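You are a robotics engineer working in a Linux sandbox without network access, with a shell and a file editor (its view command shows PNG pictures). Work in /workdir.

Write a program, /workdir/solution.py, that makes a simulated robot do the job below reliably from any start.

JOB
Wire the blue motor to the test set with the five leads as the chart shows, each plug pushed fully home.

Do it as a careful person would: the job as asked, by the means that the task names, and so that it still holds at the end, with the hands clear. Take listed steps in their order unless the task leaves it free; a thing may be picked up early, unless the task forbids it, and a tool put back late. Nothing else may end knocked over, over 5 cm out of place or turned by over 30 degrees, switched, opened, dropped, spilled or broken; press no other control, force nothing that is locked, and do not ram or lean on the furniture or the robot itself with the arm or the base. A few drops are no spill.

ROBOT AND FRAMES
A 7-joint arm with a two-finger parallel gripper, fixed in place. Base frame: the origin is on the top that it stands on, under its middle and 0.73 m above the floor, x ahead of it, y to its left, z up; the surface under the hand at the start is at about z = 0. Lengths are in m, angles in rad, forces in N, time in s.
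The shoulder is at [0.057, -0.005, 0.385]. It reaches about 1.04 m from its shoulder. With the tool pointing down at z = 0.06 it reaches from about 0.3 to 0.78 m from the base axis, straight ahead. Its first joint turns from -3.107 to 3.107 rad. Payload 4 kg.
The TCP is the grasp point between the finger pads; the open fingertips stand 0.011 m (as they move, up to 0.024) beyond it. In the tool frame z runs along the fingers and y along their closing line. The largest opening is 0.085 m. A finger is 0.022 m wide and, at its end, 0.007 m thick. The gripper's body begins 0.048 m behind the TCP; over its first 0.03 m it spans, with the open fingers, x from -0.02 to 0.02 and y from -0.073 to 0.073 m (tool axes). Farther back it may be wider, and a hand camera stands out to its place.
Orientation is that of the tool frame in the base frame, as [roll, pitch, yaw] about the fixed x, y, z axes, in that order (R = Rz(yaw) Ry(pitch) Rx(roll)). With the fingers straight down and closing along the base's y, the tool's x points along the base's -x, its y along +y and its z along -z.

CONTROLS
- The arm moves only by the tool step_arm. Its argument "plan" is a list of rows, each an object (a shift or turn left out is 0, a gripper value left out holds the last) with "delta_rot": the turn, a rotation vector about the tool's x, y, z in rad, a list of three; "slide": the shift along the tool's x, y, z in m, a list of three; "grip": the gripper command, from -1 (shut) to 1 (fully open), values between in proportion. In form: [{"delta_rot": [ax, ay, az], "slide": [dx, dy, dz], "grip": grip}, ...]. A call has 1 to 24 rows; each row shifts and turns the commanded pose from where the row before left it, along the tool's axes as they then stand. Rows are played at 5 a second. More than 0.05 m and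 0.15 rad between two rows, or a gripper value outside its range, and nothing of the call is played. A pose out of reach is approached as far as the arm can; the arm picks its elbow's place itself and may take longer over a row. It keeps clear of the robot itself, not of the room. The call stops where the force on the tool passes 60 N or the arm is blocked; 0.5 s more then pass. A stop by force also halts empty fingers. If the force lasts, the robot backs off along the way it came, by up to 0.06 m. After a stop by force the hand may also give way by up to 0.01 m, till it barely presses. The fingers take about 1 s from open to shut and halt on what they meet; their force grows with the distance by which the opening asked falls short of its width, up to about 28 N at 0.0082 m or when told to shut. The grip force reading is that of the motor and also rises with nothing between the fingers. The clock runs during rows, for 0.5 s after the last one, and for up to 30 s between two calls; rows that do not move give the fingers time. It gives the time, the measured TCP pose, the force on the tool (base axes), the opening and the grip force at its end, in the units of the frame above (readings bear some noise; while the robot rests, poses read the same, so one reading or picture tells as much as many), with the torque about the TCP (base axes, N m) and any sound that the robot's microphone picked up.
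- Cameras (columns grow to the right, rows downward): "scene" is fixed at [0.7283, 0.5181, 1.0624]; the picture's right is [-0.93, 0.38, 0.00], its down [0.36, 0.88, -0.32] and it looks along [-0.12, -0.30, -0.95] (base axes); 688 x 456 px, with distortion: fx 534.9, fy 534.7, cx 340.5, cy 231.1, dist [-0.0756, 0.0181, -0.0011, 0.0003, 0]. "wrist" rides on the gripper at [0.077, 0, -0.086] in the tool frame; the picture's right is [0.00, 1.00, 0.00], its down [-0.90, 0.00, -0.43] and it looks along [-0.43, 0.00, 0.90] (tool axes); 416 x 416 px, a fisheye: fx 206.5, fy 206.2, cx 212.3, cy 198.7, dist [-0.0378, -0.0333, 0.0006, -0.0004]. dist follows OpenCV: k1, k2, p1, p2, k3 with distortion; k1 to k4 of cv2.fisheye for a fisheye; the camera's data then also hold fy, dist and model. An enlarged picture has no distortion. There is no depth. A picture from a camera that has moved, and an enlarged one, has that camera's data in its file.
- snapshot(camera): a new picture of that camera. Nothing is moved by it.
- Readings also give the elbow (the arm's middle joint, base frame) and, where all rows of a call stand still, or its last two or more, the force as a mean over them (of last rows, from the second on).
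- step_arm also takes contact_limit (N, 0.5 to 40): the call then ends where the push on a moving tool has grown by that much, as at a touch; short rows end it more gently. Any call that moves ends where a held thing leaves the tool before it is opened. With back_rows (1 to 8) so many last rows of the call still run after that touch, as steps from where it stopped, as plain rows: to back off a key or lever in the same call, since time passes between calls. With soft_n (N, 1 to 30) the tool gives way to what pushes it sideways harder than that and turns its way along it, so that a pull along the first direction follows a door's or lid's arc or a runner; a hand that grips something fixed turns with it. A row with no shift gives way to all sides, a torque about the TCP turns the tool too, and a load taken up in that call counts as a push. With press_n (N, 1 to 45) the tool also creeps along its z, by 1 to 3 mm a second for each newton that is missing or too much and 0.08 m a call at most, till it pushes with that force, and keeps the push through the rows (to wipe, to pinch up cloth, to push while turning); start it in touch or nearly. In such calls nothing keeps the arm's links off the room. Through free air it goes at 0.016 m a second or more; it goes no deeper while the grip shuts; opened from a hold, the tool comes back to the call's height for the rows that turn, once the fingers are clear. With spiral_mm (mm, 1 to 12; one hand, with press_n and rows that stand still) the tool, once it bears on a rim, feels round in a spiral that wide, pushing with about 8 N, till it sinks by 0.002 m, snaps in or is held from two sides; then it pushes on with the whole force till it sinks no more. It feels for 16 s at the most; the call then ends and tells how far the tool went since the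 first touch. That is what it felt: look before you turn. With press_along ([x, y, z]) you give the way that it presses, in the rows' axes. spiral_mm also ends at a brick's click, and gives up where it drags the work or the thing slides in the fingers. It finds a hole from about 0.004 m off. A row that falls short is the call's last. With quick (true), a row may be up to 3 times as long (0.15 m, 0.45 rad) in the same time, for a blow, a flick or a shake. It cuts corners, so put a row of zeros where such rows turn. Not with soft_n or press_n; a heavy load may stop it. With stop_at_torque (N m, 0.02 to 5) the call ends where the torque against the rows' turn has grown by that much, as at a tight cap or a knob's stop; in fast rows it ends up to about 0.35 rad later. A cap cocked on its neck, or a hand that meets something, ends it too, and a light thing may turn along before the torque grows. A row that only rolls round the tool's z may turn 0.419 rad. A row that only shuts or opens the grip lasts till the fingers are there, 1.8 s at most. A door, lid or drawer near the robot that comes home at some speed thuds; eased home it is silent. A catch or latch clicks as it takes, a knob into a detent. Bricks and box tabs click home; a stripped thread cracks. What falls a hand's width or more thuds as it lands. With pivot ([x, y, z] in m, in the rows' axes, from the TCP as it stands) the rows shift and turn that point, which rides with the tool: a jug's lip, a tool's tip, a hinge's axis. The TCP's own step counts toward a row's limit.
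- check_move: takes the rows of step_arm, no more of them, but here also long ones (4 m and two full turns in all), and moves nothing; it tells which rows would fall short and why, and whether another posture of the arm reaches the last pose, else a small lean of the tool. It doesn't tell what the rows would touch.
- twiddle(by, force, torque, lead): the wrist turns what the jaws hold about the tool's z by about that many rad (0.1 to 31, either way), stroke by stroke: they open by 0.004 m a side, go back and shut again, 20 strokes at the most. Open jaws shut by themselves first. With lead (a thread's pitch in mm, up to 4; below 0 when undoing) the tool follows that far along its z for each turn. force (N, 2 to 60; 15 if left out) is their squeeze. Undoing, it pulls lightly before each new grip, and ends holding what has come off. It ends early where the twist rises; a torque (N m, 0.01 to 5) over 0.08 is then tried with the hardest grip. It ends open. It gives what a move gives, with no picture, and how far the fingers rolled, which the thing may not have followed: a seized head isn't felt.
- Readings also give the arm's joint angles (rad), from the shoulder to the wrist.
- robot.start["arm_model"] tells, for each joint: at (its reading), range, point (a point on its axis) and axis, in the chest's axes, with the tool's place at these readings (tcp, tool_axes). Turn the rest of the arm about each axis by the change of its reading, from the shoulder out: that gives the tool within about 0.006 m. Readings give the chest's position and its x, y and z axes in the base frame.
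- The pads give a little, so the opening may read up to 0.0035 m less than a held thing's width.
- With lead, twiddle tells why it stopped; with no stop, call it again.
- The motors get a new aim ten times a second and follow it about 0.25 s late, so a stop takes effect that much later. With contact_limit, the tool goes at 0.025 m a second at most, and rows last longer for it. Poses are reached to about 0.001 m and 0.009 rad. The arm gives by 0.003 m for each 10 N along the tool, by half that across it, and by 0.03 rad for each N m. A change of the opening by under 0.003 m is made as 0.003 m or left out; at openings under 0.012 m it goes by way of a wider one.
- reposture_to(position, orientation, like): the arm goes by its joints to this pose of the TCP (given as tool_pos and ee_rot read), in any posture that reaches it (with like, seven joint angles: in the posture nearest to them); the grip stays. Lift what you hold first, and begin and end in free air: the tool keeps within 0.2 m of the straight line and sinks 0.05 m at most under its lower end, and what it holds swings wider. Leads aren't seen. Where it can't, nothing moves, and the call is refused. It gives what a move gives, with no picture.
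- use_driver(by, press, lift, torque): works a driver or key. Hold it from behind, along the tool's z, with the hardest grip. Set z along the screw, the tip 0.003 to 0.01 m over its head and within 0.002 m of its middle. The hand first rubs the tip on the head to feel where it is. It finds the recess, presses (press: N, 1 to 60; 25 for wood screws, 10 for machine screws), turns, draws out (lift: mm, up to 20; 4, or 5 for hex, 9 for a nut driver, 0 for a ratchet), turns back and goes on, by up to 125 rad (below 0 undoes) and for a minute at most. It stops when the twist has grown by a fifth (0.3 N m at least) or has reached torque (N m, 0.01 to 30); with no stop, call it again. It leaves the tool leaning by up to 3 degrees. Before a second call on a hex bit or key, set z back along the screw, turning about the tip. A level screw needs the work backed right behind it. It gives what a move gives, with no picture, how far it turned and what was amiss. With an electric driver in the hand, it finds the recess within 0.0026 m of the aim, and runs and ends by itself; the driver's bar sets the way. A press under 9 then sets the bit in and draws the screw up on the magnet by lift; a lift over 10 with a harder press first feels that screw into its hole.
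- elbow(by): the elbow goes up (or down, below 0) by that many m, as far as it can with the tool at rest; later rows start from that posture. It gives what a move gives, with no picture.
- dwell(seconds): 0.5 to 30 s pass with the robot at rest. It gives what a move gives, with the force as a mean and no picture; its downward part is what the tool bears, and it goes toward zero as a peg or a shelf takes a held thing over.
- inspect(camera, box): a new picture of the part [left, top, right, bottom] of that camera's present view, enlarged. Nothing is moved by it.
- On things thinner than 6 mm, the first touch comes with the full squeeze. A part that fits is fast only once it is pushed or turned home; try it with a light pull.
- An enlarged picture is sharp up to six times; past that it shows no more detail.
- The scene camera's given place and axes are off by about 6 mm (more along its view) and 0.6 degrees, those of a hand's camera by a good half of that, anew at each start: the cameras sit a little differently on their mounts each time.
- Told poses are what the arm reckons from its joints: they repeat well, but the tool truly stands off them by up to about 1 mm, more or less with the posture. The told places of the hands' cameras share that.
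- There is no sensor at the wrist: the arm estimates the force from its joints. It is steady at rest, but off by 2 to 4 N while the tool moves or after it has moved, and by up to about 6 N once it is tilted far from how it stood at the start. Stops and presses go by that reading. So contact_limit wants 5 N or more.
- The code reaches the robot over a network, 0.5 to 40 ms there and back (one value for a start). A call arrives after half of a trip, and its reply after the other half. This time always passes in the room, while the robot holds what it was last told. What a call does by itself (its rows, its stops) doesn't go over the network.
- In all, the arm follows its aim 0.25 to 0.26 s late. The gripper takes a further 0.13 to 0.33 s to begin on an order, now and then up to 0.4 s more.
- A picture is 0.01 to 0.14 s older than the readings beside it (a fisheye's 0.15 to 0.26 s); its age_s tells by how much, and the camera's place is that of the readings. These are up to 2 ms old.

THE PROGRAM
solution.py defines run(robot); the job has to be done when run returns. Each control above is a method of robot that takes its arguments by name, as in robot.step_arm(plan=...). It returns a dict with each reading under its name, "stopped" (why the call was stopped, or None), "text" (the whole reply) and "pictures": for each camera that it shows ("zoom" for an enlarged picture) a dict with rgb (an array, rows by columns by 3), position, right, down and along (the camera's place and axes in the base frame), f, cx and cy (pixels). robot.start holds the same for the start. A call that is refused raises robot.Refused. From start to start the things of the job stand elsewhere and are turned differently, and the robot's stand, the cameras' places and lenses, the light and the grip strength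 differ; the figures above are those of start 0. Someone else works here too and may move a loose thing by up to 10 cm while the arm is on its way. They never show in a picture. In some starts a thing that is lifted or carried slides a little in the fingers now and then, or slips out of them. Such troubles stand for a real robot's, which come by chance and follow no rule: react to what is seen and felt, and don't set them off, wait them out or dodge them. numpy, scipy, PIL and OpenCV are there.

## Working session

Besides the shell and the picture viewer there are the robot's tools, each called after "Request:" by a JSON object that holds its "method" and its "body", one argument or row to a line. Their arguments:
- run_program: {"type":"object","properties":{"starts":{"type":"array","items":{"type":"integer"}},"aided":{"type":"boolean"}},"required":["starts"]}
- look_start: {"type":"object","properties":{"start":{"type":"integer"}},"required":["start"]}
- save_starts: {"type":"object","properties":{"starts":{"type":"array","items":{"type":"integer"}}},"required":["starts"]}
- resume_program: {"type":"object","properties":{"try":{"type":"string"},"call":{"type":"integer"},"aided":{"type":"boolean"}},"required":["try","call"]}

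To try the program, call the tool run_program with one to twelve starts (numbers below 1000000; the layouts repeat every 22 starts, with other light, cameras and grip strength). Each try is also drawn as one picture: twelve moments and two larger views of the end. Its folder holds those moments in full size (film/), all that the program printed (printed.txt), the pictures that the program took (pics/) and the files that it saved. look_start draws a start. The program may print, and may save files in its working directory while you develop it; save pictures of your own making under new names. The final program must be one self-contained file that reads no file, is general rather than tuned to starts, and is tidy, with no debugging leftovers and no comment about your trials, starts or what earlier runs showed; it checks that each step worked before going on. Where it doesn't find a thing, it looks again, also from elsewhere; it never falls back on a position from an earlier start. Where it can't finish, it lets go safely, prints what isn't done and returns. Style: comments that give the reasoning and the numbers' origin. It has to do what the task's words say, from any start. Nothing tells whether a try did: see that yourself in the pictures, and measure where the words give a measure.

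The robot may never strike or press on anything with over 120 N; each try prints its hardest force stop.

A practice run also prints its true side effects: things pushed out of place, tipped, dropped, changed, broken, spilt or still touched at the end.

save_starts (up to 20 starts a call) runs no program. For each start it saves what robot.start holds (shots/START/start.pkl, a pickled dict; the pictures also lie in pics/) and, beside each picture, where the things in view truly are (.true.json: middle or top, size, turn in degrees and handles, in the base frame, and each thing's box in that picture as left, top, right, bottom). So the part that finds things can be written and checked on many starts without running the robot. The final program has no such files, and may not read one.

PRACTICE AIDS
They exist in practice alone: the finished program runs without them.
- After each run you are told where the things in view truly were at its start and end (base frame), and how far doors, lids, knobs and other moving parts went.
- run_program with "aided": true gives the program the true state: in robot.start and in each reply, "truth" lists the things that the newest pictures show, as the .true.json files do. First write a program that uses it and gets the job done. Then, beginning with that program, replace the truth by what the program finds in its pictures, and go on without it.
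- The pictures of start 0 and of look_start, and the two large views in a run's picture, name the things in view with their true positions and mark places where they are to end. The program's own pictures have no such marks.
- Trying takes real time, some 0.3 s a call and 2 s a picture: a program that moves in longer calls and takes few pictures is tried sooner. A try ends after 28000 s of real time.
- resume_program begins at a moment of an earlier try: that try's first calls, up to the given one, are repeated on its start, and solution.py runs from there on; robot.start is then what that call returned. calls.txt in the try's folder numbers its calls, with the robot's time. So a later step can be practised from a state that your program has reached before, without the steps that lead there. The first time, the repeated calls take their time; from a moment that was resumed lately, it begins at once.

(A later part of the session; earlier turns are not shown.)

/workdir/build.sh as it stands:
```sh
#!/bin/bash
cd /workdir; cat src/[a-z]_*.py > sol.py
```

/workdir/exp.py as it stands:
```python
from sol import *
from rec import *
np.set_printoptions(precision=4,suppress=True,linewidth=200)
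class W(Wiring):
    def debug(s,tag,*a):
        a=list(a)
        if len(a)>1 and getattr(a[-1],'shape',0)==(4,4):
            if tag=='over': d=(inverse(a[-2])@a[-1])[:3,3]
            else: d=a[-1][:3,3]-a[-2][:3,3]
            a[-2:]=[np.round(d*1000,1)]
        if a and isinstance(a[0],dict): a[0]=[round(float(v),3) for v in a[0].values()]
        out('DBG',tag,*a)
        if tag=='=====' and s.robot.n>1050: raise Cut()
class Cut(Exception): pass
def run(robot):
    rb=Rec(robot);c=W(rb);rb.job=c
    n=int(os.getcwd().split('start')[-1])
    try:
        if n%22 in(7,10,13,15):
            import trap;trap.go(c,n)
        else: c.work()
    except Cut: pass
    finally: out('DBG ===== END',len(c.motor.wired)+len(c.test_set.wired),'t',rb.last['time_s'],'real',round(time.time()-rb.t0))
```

```bash
cd /workdir; cat src/e_job.py
```

```text
# ---------------------------------------------------------------- the job

HOVER = 0.045           # height above a grip for the last look
LOOK_GAP = 0.04         # the fingers leave the plug and its surroundings in view
HIGH = PIN + 0.095      # height above a seat at which the pin passes over the arches of seated cables
OVER = PIN + 0.06       # height above a seat from which the rings are measured
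BACK_OFF = frame((0, 0, -0.04))     # along the fingers, this takes the pads off a seated plug


class Grip:
    """A way to take a lying plug, or a piece of its cable.

    The pads meet it `back` behind its front face, tilted by `tilt` toward the camera's
    side (the pin's, unless `flip`) and rolled by `roll` about the plug.  They open to
    `gap`, and their lowest corner comes down to `floor` above the bench.
    """

    def __init__(self, back, gap, tilt=np.pi / 2 - SLANT, roll=0.0, flip=False, floor=0.0):
        self.back, self.gap, self.tilt, self.roll, self.flip, self.floor = back, gap, tilt, roll, flip, floor

    def pose(self, plug):
        sink = (plug[2, 3] - self.floor - (self.gap / 2 + PAD_THICK) * abs(np.sin(self.roll))) / np.cos(self.roll)
        # The plug's axis cuts a chord off the pad's lowest corner; its middle is the grip point.
        slope = np.tan(max(self.tilt, 1e-3))
        ahead = (min(sink / slope, 2 * PAD_HALF) - sink * slope) / 2
        point = np.array([-PAD_HALF, 0, TIP_Z]) + turn([0, -self.tilt, 0]) @ (ahead, 0, -sink)
        rotation = turn(plug[:3, 2] * self.roll) @ hand_rotation(bearing(plug[:3, 2]) + np.pi * self.flip, self.tilt)
        return frame(apply(plug, (0, 0, -self.back)) - rotation @ point, rotation)

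    def along(self):
        """The stretch of the plug beside which the pads are lower than a cable's top."""
        reach = 0.0055 if self.tilt > 0.5 else PAD_HALF
        return -self.back + np.linspace(-reach, reach, 12)

    def lands_free(self, plug):
        """Whether the pads come down on bare bench, and shut without catching a cable."""
        across = np.arange(plug.pose[2, 3] + 0.0025, self.gap / 2 + PAD_THICK + 0.0005, 0.001)
        return plug.view.clutter(plug.pose, np.r_[across, -across], self.along(), but=plug.colour) < 0.85

    def is_crossed(self, plug):
        """Whether another cable lies across the plug just there."""
        return plug.view.clutter(plug.pose, (-0.003, 0.0, 0.003), self.along(), but=plug.colour) > 0.85


# Grips from which a plug can go straight into its socket.  Nearer than 0.018 m to the
# front the pads would meet the panel, farther than 0.024 m they would leave the body.
FINE_GRIPS = [Grip(back, gap) for gap in (0.022, 0.018) for back in (0.021, 0.024, 0.018)]
# Grips that only serve to move a plug to a bare spot, the best first.  A tilt adds reach,
# a roll leans the hand off a device, and a floor keeps the pads above cables.
TILTS = ((0, False), (20, False), (0, True), (20, True), (35, False), (48, False), (35, True))
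BODY_GRIPS = [Grip(back, 0.018, rad(tilt), rad(roll), flip, floor)
              for rolls, floor in (((0,), 0.0), ((12, -12), 0.0), ((0,), 0.0045))
              for tilt, flip in TILTS for back in (0.015, 0.023, 0.008) for roll in rolls if tilt <= 20 or not floor]
CABLE_GRIPS = [Grip(0.0, 0.013, rad(tilt), flip=flip) for tilt, flip in TILTS[:5]]


class Wiring(Cell):
    def __init__(self, robot):
        super().__init__(robot)
        self.trail = []         # while a lead is held: the poses that lead back to where it lay
        self.misses = []        # tool poses of grips that didn't work

    def has_missed(self, pose):
        return any(distance < 0.007 and angle < 0.2 for distance, angle in (apart(pose, miss) for miss in self.misses))

    def tether_allows(self, colour, points, length):
        """Whether the points are in reach of that much cable from the lead's seated plug, if it has one."""
        tops = [apply(device.socket(name), UP * (BODY + TAPER)) for device in self.devices
                for name, wired in device.wired.items() if wired == colour]
        # The bends at both ends and round the devices take up 0.08 m.
        return np.all([np.linalg.norm(points - top, axis=-1) < length - 0.08 for top in tops], axis=0)

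    def neighbours_clear(self, grip, plug):
        """The least distance from the hand, in the grip's pose, to other loose plugs."""
        boxes = [box for other in self.loose if np.linalg.norm(other.middle - plug[:3, 3]) < 0.15
                 for box in other.boxes()]
        return hand_clearance(boxes, [grip.pose(plug)], grip.gap).min() if boxes else 1.0

    def descent(self, grip, plug):
        """The way down to a grip and the hand's least distance to the devices on it."""
        pose = grip.pose(plug)
        way = [aloft(pose), shifted(pose, UP * HOVER), pose]
        boxes = self.obstacles()
        return way, min(hand_clearance(boxes, in_steps(way[0], way[1:2]), LOOK_GAP).min(),
                        hand_clearance(boxes, in_steps(way[1], way[2:], step=0.015), grip.gap).min())

    def seats(self, device, socket, held):
        """The plug's poses at home, with the tool's, in which the hand clears seated plugs.

        The hand always leans back: at the front or sides its camera would hook a cable.
        """
        for lean in rad([-90, -75, -105, -60, -120, -45]):
            home = device.socket(socket) @ frame(rotation=hand_rotation(lean, 0))
            seat = home @ inverse(held)
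            way = in_steps(shifted(seat, UP * OVER), [seat, seat @ BACK_OFF], step=0.01)
            if hand_clearance(self.obstacles() + [BENCH], way, 0.02).min() > 0.001:
                yield lean, seat

    def sweep(self, device, seat):
        """Poses with the pin just clear of the panel, from behind the socket to before it.

        Seated cables arch over their neighbours, and would get pinched under a plug that
        came straight down.  Coming from behind, the plug pushes them away to the front.
        """
        poses = [shifted(seat, UP * (PIN + 0.002) + device.pose[:3, 1] * v) for v in (-0.025, -0.018, -0.01, 0, 0.009)]
        free = np.minimum(*(hand_clearance(self.obstacles(), [shifted(pose, UP * z) for pose in poses], 0.013)
                            for z in (0.0, OVER - PIN)))
        return [pose for pose, room in zip(poses, free) if room > 0.003] or poses[3:4]

    def carries(self, start, device, seat, held):
        """Ways from a grip to above a seat; the plug comes in from the front, trailing its cable."""
        lift, behind = shifted(start, UP * 0.03), self.sweep(device, seat)[0]
        front = shifted(seat, UP * HIGH + device.pose[:3, 1] * 0.09)
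        for swing, rise in ((0.5, 0.6), (0.2, 0.85), (0.0, 0.85), (0.2, 1.2)):
            middle = frame(blend(lift, front, 0.6)[:3, 3], blend(lift, front, swing)[:3, :3])
            middle[2, 3] = lift[2, 3] + rise * (front[2, 3] - lift[2, 3])
            way = [lift, middle, front, raised_to(behind, front[2, 3]), raised_to(behind, seat[2, 3] + OVER)]
            poses = in_steps(lift, way[1:], step=0.02)
            tips = np.array([apply(pose @ held, (0, 0, PIN)) for pose in poses])
            if min(hand_clearance(self.obstacles(), poses, 0.013).min(), clearance(self.obstacles(), tips).min()) > 0.003:
                yield way

    def routes(self, grip, plug, device, socket):
        """Whole ways from a grip to the socket, each with the hand's lean there and the carry."""
        start = grip.pose(plug)
        held = inverse(start) @ plug
        for lean, seat in self.seats(device, socket, held):
            for carry in itertools.islice(self.carries(start, device, seat, held), 2):
                yield [start] + carry + [self.sweep(device, seat)[0], seat, seat @ BACK_OFF], lean, carry

    def approach(self, lead_in, routes):
        """Go to the start of `lead_in` in a posture that does for it and one of the routes; returns that, or None."""
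        for least in (0.55, 0.3, 0.0):
            for route in routes:
                if self.arm.travel(lead_in + route[0], self.obstacles() + [BENCH], least):
                    return route
        return None

    def take(self, plug, device, socket):
        """Take a plug where it lies, if it can go straight to its socket from there.

        Returns its pose in the hand, the hand's lean at the socket and the carry, or None.
        """
        def suits(grip):
            # A neighbour that is brushed by a millimetre just rolls aside.
            return (grip.lands_free(plug) and not grip.is_crossed(plug) and not self.has_missed(grip.pose(plug.pose))
                    and self.neighbours_clear(grip, plug.pose) > -0.001 and self.descent(grip, plug.pose)[1] > 0.005)

        grip = next(filter(suits, FINE_GRIPS), None)
        route = grip and self.approach(self.descent(grip, plug.pose)[0], list(self.routes(grip, plug.pose, device, socket)))
        if not route:
            self.debug("noroute" if grip else "nogrip", [(int(g.lands_free(plug)), int(g.is_crossed(plug)), round(1000 * self.neighbours_clear(g, plug.pose)), round(1000 * self.descent(g, plug.pose)[1])) for g in FINE_GRIPS[3:4]])
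            return None
        return self.pick_up(self.look_again(plug, grip).pose, grip), *route[1:]

    def look_again(self, plug, grip):
        """From above the plug: go down till the camera is close, and tell exactly where the plug is."""
        self.arm.open_to(LOOK_GAP)
        self.arm.move([shifted(grip.pose(plug.pose), UP * HOVER)])
        self.arm.rest()
        seen = self.look_closer(plug)
        if not seen or np.linalg.norm(seen.middle - plug.middle) > 0.008 or abs(wrap(seen.yaw - plug.yaw)) > 0.25:
            raise Trouble(f"the {plug.colour} plug is not where it was")
        return seen

    def shut_on(self, piece, grip):
        """From just above a plug or a piece of cable: go down and shut.  Returns its pose in the hand."""
        arm, pose = self.arm, grip.pose(piece)
        # A touch on the bench fixes the plug's depth in the pads better than the told pose does.
        arm.attempt([shifted(pose, -UP * (0.0 if grip.floor else 0.004))], step=0.004, contact_limit=7)
        if arm.pose[2, 3] - pose[2, 3] > 0.0028:
            raise Trouble("the fingers landed on something")
        arm.open_to(0)
        self.trail = [arm.pose]
        if abs(arm.gap - 2 * piece[2, 3]) > 0.002:
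            raise Trouble("the fingers didn't get the lead alone")
        return inverse(pose) @ piece

    def pick_up(self, piece, grip):
        arm, pose = self.arm, grip.pose(piece)
        self.misses.append(pose)
        arm.open_to(grip.gap)
        arm.move([shifted(pose, UP * 0.03)])
        arm.settle_at(shifted(pose, UP * 0.016))
        held = self.shut_on(piece, grip)
        self.misses.pop()
        return held

    def carry(self, way):
        self.trail += way
        self.arm.move(way, step=0.025, angle=0.1)

    def lower(self, pose):
        self.arm.attempt([shifted(pose, UP * 0.001)], step=0.005, contact_limit=7)

    def let_go(self):
        self.arm.open_to(min(self.arm.gap + 0.009, FULL_GAP))
        self.trail = []
        self.arm.attempt([shifted(self.arm.pose, UP * 0.03)], step=0.015)

    def bare_spots(self, plug, device, socket):
        """Poses near the plug from which it could go straight to its socket, the best first."""
        way_out = bearing(self.bench[:3, 0]) + (np.pi if device is self.motor else 0)
        shifts = np.arange(-0.2, 0.201, 0.01)
        trials = np.array(list(itertools.product(shifts, shifts, rad([0, 15, -15, 30, -30]))))
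        fronts = apply(flat_frame(*plug.pose[:3, 3], way_out), trials * (1, 1, 0))
        pins = np.c_[np.cos(way_out + trials[:, 2]), np.sin(way_out + trials[:, 2]), np.zeros(len(trials))]
        # The pads need 0.02 m to each side of the body, the pin and the tail half as much.
        along, need = np.array([(0.012, 0.01), (-0.008, 0.017), (-0.02, 0.021), (-0.032, 0.019), (-0.05, 0.008)]).T
        points = fronts[:, None] + along[:, None] * pins[:, None]
        spare = (self.overview.bare_radius(points, plug.colour) - need).min(1)
        inland = -self.on_bench(points)[..., 1].max(1)
        # Sideways is best: forward drags the cable, and back lays it in loops.  Every grip
        # reaches from 0.33 to 0.76 m.
        radius = np.linalg.norm(fronts, axis=1)
        merit = (np.minimum(spare, 0.012) - 0.08 * np.hypot(1.2 * trials[:, 0], trials[:, 1]) - 0.008 * np.abs(trials[:, 2])
                 + 0.15 * np.minimum(inland, 0.09) - 0.05 * np.abs(radius - np.clip(radius, 0.33, 0.76)))
        # A lead that is loose at both ends may slide off the bench if its slack bulges over the edge.
        is_fast = any(plug.colour in each.wired.values() for each in self.devices)
        slack = 0.2 if is_fast else -self.on_bench(plug.middle)[1] - 0.02
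        allowed = ((spare > -0.003) & (inland > 0.045) & (trials[:, 0] > -slack)
                   & self.tether_allows(plug.colour, points[:, -1], CABLE_LENGTH)
                   & (np.hypot(*trials[:, :2].T) + 0.05 * np.abs(trials[:, 2]) > 0.015))
        grip, judged = FINE_GRIPS[0], []
        for i in np.flatnonzero(allowed)[np.argsort(-merit[allowed])]:
            spot = lying_plug(*fronts[i, :2], way_out + trials[i, 2])
            if (all(np.linalg.norm(fronts[i] - other) > 0.035 for other in judged)
                    and hand_clearance(self.obstacles(), [grip.pose(spot)], grip.gap).min() > 0.015):
                judged.append(fronts[i])
                if any(self.arm.best_merit(way, self.obstacles() + [BENCH]) > 0.25
                       for way, _, _ in self.routes(grip, spot, device, socket)):
                    yield spot

    def holds(self, plug):
        """Ways to take a lead in order to move its plug, the surest first.

        Each is a grip, what it takes, and how far that lies behind the plug's front.
        """
        def risk(hold):
            grip, piece, back = hold
            return (max(0.0, 0.001 - self.neighbours_clear(grip, piece.pose)) / 0.001 + 3 * grip.is_crossed(piece)
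                    + (1 + 4 * grip.tilt if grip.floor else 3 * (not grip.lands_free(piece)))
                    + 4 * self.has_missed(grip.pose(piece.pose)) + 5 * back * (1 + 2 * grip.tilt))

        def feasible(hold):
            way, room = self.descent(hold[0], hold[1].pose)
            return room > 0.004 and self.arm.best_merit(way, self.obstacles() + [BENCH]) > 0

        holds = sorted(((grip, plug, 0.0) for grip in BODY_GRIPS), key=risk)
        yield from filter(feasible, [hold for hold in holds if risk(hold) < 2])
        holds = [hold for hold in holds if risk(hold) >= 2]
        holds += [(grip, piece, back) for back, piece in self.look_along(plug)[1::2] for grip in CABLE_GRIPS]
        yield from filter(feasible, sorted(holds, key=risk))

    def way_aside(self, grip, piece, back, spot):
        """The way on which a hold brings its plug to the spot, or None."""
        start, end = grip.pose(piece.pose), grip.pose(spot @ frame((piece.pose[2, 3] - spot[2, 3], 0, -back)))
        if back:
            # Hanging by its cable the plug touches down pin first, and is laid as the hand goes back.
            over = shifted(end, UP * (back + PIN) + spot[:3, 2] * (back + PIN))
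            way = [shifted(start, UP * 0.02), raised_to(blend(start, over, 0.5), over[2, 3] + 0.015),
                   shifted(over, UP * 0.01), shifted(end, UP * 0.015), end]
            ways = [way] if self.tether_allows(piece.colour, over[:3, 3], CABLE_LENGTH + 0.06 - back) else []
        else:
            # The last bit goes pin first, which lays the cable straight behind the plug.
            before = shifted(end, UP * 0.025 - spot[:3, 2] * 0.02)
            ways = [[shifted(start, UP * 0.025), before, shifted(end, UP * 0.01), end],
                    [aloft(start), aloft(before), before, shifted(end, UP * 0.01), end]]
        return next((way for way in ways
                     if hand_clearance(self.obstacles(), in_steps(way[0], way, step=0.02), grip.gap).min() > 0.004), None)

    @staticmethod
    def pivot(grip, spot):
        """Poses from a grip on the plug at the spot to the first fine grip, with the pads just off the bench."""
        stages = np.linspace(*[(each.back, each.gap, each.tilt, each.roll) for each in (grip, FINE_GRIPS[0])], 4)
        return [shifted(Grip(*stage).pose(spot), UP * 0.002) for stage in stages[1:]]

    def regrip(self, grip, spot):
        """Change to a fine grip.  The pads stay round the plug, or its cable would swing it back."""
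        fine = FINE_GRIPS[0]
        for _ in range(3):
            self.arm.open_to(0.017)
            self.arm.move(self.pivot(grip, spot))
            meant = self.shut_on(spot, fine)
            slip = (inverse(meant) @ self.held_pose(meant))[2, 3]
            self.debug("slip", round(slip * 1000, 1))
            if abs(slip) < 0.0025:
                return meant
            grip, spot = fine, spot @ frame(UP * slip)
        raise Trouble("the cable keeps drawing the plug out of the pads")

    def take_aside(self, plug, device, socket):
        """Move a plug to a bare spot.  Returns as take() does; None if the plug had to be let go there."""
        spots = list(itertools.islice(self.bare_spots(plug, device, socket), 4))
        for (grip, piece, back), spot in ((hold, spot) for hold in self.holds(plug) for spot in spots):
            down, way = self.descent(grip, piece.pose)[0], self.way_aside(grip, piece, back, spot)
            if not way:
                continue
            route = None if back or grip.flip else self.approach(
                down + way + self.pivot(grip, spot), list(self.routes(FINE_GRIPS[0], spot, device, socket))[:3])
            if route or self.arm.travel(down + way, self.obstacles() + [BENCH]):
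                self.debug("rough", vars(grip), self.on_bench([plug.pose[:3, 3], piece.pose[:3, 3], spot[:3, 3]])[:, :2].round(2).tolist())
                self.pick_up((piece if back else self.look_again(plug, grip)).pose, grip)
                self.carry(way[:-1])
                self.lower(way[-1])
                if route:
                    self.trail = [way[-1]]
                    return self.regrip(grip, spot), *route[1:]
                self.let_go()
                return None
        raise Trouble(f"there is no way to get at the {plug.colour} plug")

    def rakes(self, plug):
        """Ways on which the shut fingers come down behind a plug, or else on it, and draw it into the open."""
        body = apply(plug.pose, (0, 0, -0.02)) * (1, 1, 0)
        towards = bearing(self.bench[:3, 1]) + rad(np.arange(0, 360, 20))
        outs = np.c_[np.cos(towards), np.sin(towards), np.zeros(len(towards))]
        gain = clearance(self.obstacles(), body + 0.035 * outs) - clearance(self.obstacles(), body)
        for behind, i, lean, camera in itertools.product((0.011, -0.003), np.argsort(-gain)[:5], rad([0, 20]), (-1, 1)):
            # The hand shows its narrow side to what is in the way, and may lean away from it.
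            rotation = hand_rotation(bearing(camera * outs[i]), -camera * lean)
            start = frame(body - behind * outs[i] - rotation @ (camera * PAD_HALF, 0, TIP_Z), rotation)
            way = [aloft(start), shifted(start, UP * 0.02), start, shifted(start, outs[i] * 0.04)]
            if gain[i] > 0.015 and hand_clearance(self.obstacles(), in_steps(way[0], way, step=0.015), 0.0).min() > 0.003:
                yield way

    def rake(self, plug):
        """Draw out a plug that lies too near to something for any grip; False if it doesn't, or can't be."""
        if any(self.descent(grip, plug.pose)[1] > 0.004 for grip in BODY_GRIPS if not grip.floor):
            return False
        arm = self.arm
        for way in self.rakes(plug):
            if not self.has_missed(way[2]) and arm.travel(way, self.obstacles() + [BENCH]):
                self.misses.append(way[2])
                arm.open_to(0)
                arm.move(way[1:2])
                arm.settle_at(way[1])
                arm.attempt([shifted(way[2], -UP * 0.003)], step=0.004, contact_limit=7)
                height = arm.pose[2, 3] - way[2][2, 3]
                self.debug("rake", round(height, 4), self.on_bench(plug.middle)[:2].round(2).tolist())
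                # It clears the bench by 0.001 m, or bears on the plug by as much.
                lift = UP * (height + (0.001 if height < 0.003 else -0.001))
                arm.attempt([shifted(pose, lift) for pose in way[2:]], step=0.005, contact_limit=15)
                return True
        return False

    def held_pose(self, held):
        """The plug's pose in the hand, as the camera sees it now."""
        plug = self.arm.pose @ held
        picture = self.enlarge(apply(plug, plug_patch((-0.012, 0.012), (-BODY - 0.012, PIN + 0.004))))
        return inverse(self.arm.pose) @ fit_held(picture, plug)

    def remeasure(self, device, socket):
        """Correct the device's pose by its free rings, seen in the posture in which the plug goes in."""
        free = sorted((name for name in device.sockets if name not in device.wired),
                      key=lambda name: np.linalg.norm(np.subtract(device.sockets[name], device.sockets[socket])))
        picture, rings = self.read_rings(device, 0.005, free[:3])
        if not rings:       # a cable may hide the last one; the pin will tell
            self.debug("norings")
            return
        pose, misfit = fit_panel(picture, device, rings, np.array([0.003, 0.003, 0.0005, 0.001, 0.001, 0.005]))
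        if misfit > 0.0004:
            raise Trouble(f"the sockets of the {device.name} don't fit their pattern")
        self.debug("rings", list(rings), device.socket(socket), pose @ frame((*device.sockets[socket], 0)))
        device.pose = pose

    def enter(self, device, seat):
        """Put the pin into the hole, and tell whether it went in; `seat` is the tool's pose with the plug home."""
        arm = self.arm

        def depth():
            return PIN + seat[2, 3] - arm.pose[2, 3]

        sweep = self.sweep(device, seat)
        if not arm.attempt([shifted(sweep[0], UP * 0.004)], step=0.005, contact_limit=15):
            return False
        arm.attempt([sweep[0], sweep[-1]], step=0.005, contact_limit=8)
        arm.settle_at(shifted(seat, UP * (PIN + 0.003)))
        # The pin slides in for 0.009 m against 6 N at most, so more force means it is on the rim.
        arm.attempt([shifted(seat, UP * (PIN - 0.008))], step=0.002, contact_limit=10)
        if depth() < 0.002:
            self.debug("spiral", round(depth(), 4))
            arm.play([{}] * 3, press_n=10, spiral_mm=4, press_along=(arm.pose[:3, :3].T @ -UP).tolist())
        return depth() > 0.002

    def push_home(self):
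        """Push the entered plug till its catch snaps, and tell whether it did."""
        arm, start = self.arm, self.arm.pose
        # The catch takes about 18 N, and the outstretched arm gives by up to 0.015 m under 30 N.
        arm.attempt([shifted(start, -UP * 0.032)], step=0.002, contact_limit=28)
        self.debug("push", "snap" in arm.sounds, round((arm.pose[2, 3] - start[2, 3]) * 1000, 1))
        # In giving, the arm also presses sideways, which can wedge the pin.  Small circles free it.
        for radius, force in ((0.001, 25), (0.0018, 28), (0.0012, 33)):
            if "snap" in arm.sounds or arm.pose[2, 3] < start[2, 3] - 0.014:
                break
            circle = [shifted(arm.pose, radius * np.array([np.cos(part), np.sin(part), 0])) for part in rad(np.arange(0, 360, 45))]
            arm.play(arm.rows([arm.pose] + circle + [arm.pose]), press_n=force, press_along=(start[:3, :3].T @ -UP).tolist())
            self.debug("circle", "snap" in arm.sounds, round((arm.pose[2, 3] - start[2, 3]) * 1000, 1), arm.force.tolist())
        return "snap" in arm.sounds

    def draw_out(self, seat):
        """Draw the pin straight out; never so hard that the device comes along."""
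        arm = self.arm
        arm.attempt([shifted(arm.pose, UP * 0.002)], step=0.002)
        drawn = arm.attempt([raised_to(arm.pose, seat[2, 3] + PIN + 0.01)], step=0.003, contact_limit=18)
        if not drawn or arm.gap < 0.011:
            self.let_go()
            raise Trouble("the plug is stuck short of home")

    def wire(self, colour, device, socket, meant, lean, carry):
        """Take the plug in the hand to its socket and push it home; `meant` is its pose in the hand."""
        arm = self.arm
        self.carry(carry)
        for _ in range(3):
            arm.rest()
            self.remeasure(device, socket)
            held = self.held_pose(meant)
            self.debug("over", meant, held)
            seat = device.socket(socket) @ frame(rotation=hand_rotation(lean, 0)) @ inverse(held)
            # 0.005 m of depth stand for a swing of 15 degrees, more than the hole can right.
            if abs((inverse(meant) @ held)[0, 3]) > 0.005 or hand_clearance(device.boxes(), [seat], 0.013).min() < 0:
                raise Trouble("the plug has slid in the fingers")
            arm.sounds = ""
            if self.enter(device, seat) and self.push_home():
                arm.open_to(0.022)
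                self.trail, device.wired[socket] = [], colour
                arm.attempt([arm.pose @ BACK_OFF], step=0.02)
                return
            self.draw_out(seat)
            arm.move([raised_to(arm.pose, carry[-1][2, 3]), carry[-1]], step=0.02)
        raise Trouble("the plug doesn't go home")

    def recover(self):
        """Take a lead that is still held back to where it lay, and free the hand."""
        arm = self.arm
        if self.trail and arm.gap > 0.002:
            nearest = int(np.argmin([apart(arm.pose, pose)[0] for pose in self.trail]))
            if nearest == 0 or arm.attempt(self.trail[nearest:0:-1], step=0.005, angle=0.03, contact_limit=18):
                self.lower(self.trail[0])
            self.let_go()
        self.trail = []
        self.rise()

    def connect(self, colour, device, socket, attempts):
        """Get a plug of that colour into the socket, if it takes no more than so many attempts."""
        for _ in range(attempts):
            if socket in device.wired:
                return
            self.debug("=====", colour, device.name)
            try:
                plug = self.find_plug(colour, device)
                taken = self.take(plug, device, socket)
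                if not taken and not self.rake(plug):
                    taken = self.take_aside(plug, device, socket)
                if taken:
                    self.wire(colour, device, socket, *taken)
            except Trouble as trouble:
                self.debug("TROUBLE", trouble)
                self.recover()

    def last_look(self):
        for device in self.devices:
            middle = apply(device.pose, (*np.mean(list(device.sockets.values()), axis=0), 0.015))
            for side, tilt in ((-90, 0), (90, 0), (-70, 0)):
                side = bearing(device.pose[:3, 0]) + rad(side)
                if self.go_to(view_pose(middle, 0.26, side + rad(swing), rad(tilt), rad(-8)) for swing in (0, 30, -30)):
                    self.enlarge(np.array([apply(device.socket(name), [(-0.012, -0.012, 0), (0.012, 0.012, 0.045)]) for name in device.sockets]).reshape(-1, 3))

    def work(self):
        self.survey()
        self.measure_edge()
        # Lead by lead: a cable that is fast at both ends can't be swept away by the next.  The
        # test set comes first, as its lower panel takes up too little cable to drag the other plug.
        for colour, sockets in CHART.items():
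            for attempts in (4, 3):
                for device, socket in zip((self.test_set, self.motor), sockets):
                    self.connect(colour, device, socket, attempts)
        self.last_look()
        self.rise()

    def debug(self, *a):
        pass
```

```bash
cd /workdir; ./build.sh; cat solution.py; cat dbg.sh; cat rec.py; python -c "import exp"
```

```text
import sys
sys.path.insert(0,'/workdir')
from exp import run
#!/bin/bash
for d in /workdir/runs/$1; do echo -n "## $(basename $d)"; awk '/^[0-9]/{n=$1} /^DBG/{ if ($2=="rings") next; if ($2=="=====") printf "\n[%s]", n; $1=""; printf "%s;", $0}' $d/log.txt | sed "s/===== //; s/  */ /g; s/\[ /[/g; s/'//g; s/np.float64//g; s/, /,/g; s/test set/set/; s/; the commanded pose is now the measured one//; s/0\.0*\([0-9]\)/.&/g; s/\.0\./\./g; s/TROUBLE/!!/g" | grep -v "${2:-zzzz}"; echo; done
"""Development only: a robot proxy that records calls, pictures and truth."""
import pickle, time, numpy as np, cv2, traceback, sys, os
KNOWN=('time_s','tool_pos','ee_rot','contact_force','wrist_torque','finger_gap','gripper_force','joint angles','elbow','chest position','chest axes',"joints allow a turn about the tool's z of",'mean force')
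def out(*a):
    with open('log.txt','a') as f: print(*a,file=f)
class Rec:
    def __init__(s,robot,n0=0):
        s._r=robot;s.start=robot.start;s.Refused=robot.Refused;s.n=n0;s.last=robot.start;s.t0=time.time()
        os.makedirs('rec',exist_ok=True)
        pickle.dump(robot.start,open('start.pkl','wb'))
        s.truth=robot.start.get('truth');s.job=None
    def __getattr__(s,name):
        f=getattr(s._r,name)
        def call(**k):
            s.n+=1
            who='/'.join(fr.name for fr in traceback.extract_stack()[:-1] if fr.filename.endswith('sol.py'))[-60:]
            try: r=f(**k)
            except s.Refused as e:
                out(s.n,name,'REFUSED',e,who);raise
            if r.get('truth'): s.truth=r['truth']
            if 'tool_pos' in r:
                s.last=r
                extra=[l[:80] for l in r['text'].split('\n') if l.split(':')[0] not in KNOWN]
                if name=='reposture_to': extra.append('like '+str(np.round(np.subtract(r['joint angles'],k['like']),2).tolist()))
                extra=[e for e in extra if not e.startswith(('hardest press','stops so far','mean force'))]
                out(s.n,name[:4],'t',r['time_s'],'p',r['tool_pos'],'F',r['contact_force'],'gap',r['finger_gap'],'q',np.round(r['joint angles'],1).tolist(),who.split('/',0)[0][-34:],extra or '')
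            elif name=='check_move':
                if 'would fall short' in r['text']: out(s.n,'check',r['text'][:170],who[-30:])
            for cam,pic in r.get('pictures',{}).items():
                st={}
                if s.job is not None:
                    st=dict(mount=s.job.mount,motor=s.job.motor.pose,test_set=s.job.test_set.pose,wired=(dict(s.job.motor.wired),dict(s.job.test_set.wired)),bench=s.job.bench)
                pickle.dump(dict(pic=pic,last={a:b for a,b in s.last.items() if a not in('pictures','truth')},truth=r.get('truth'),who=who,state=st),open(f'rec/{s.n:04d}.pkl','wb'))
                out(s.n,'pic',cam,'f',pic['f'],who[-40:])
            return r
        return call
```

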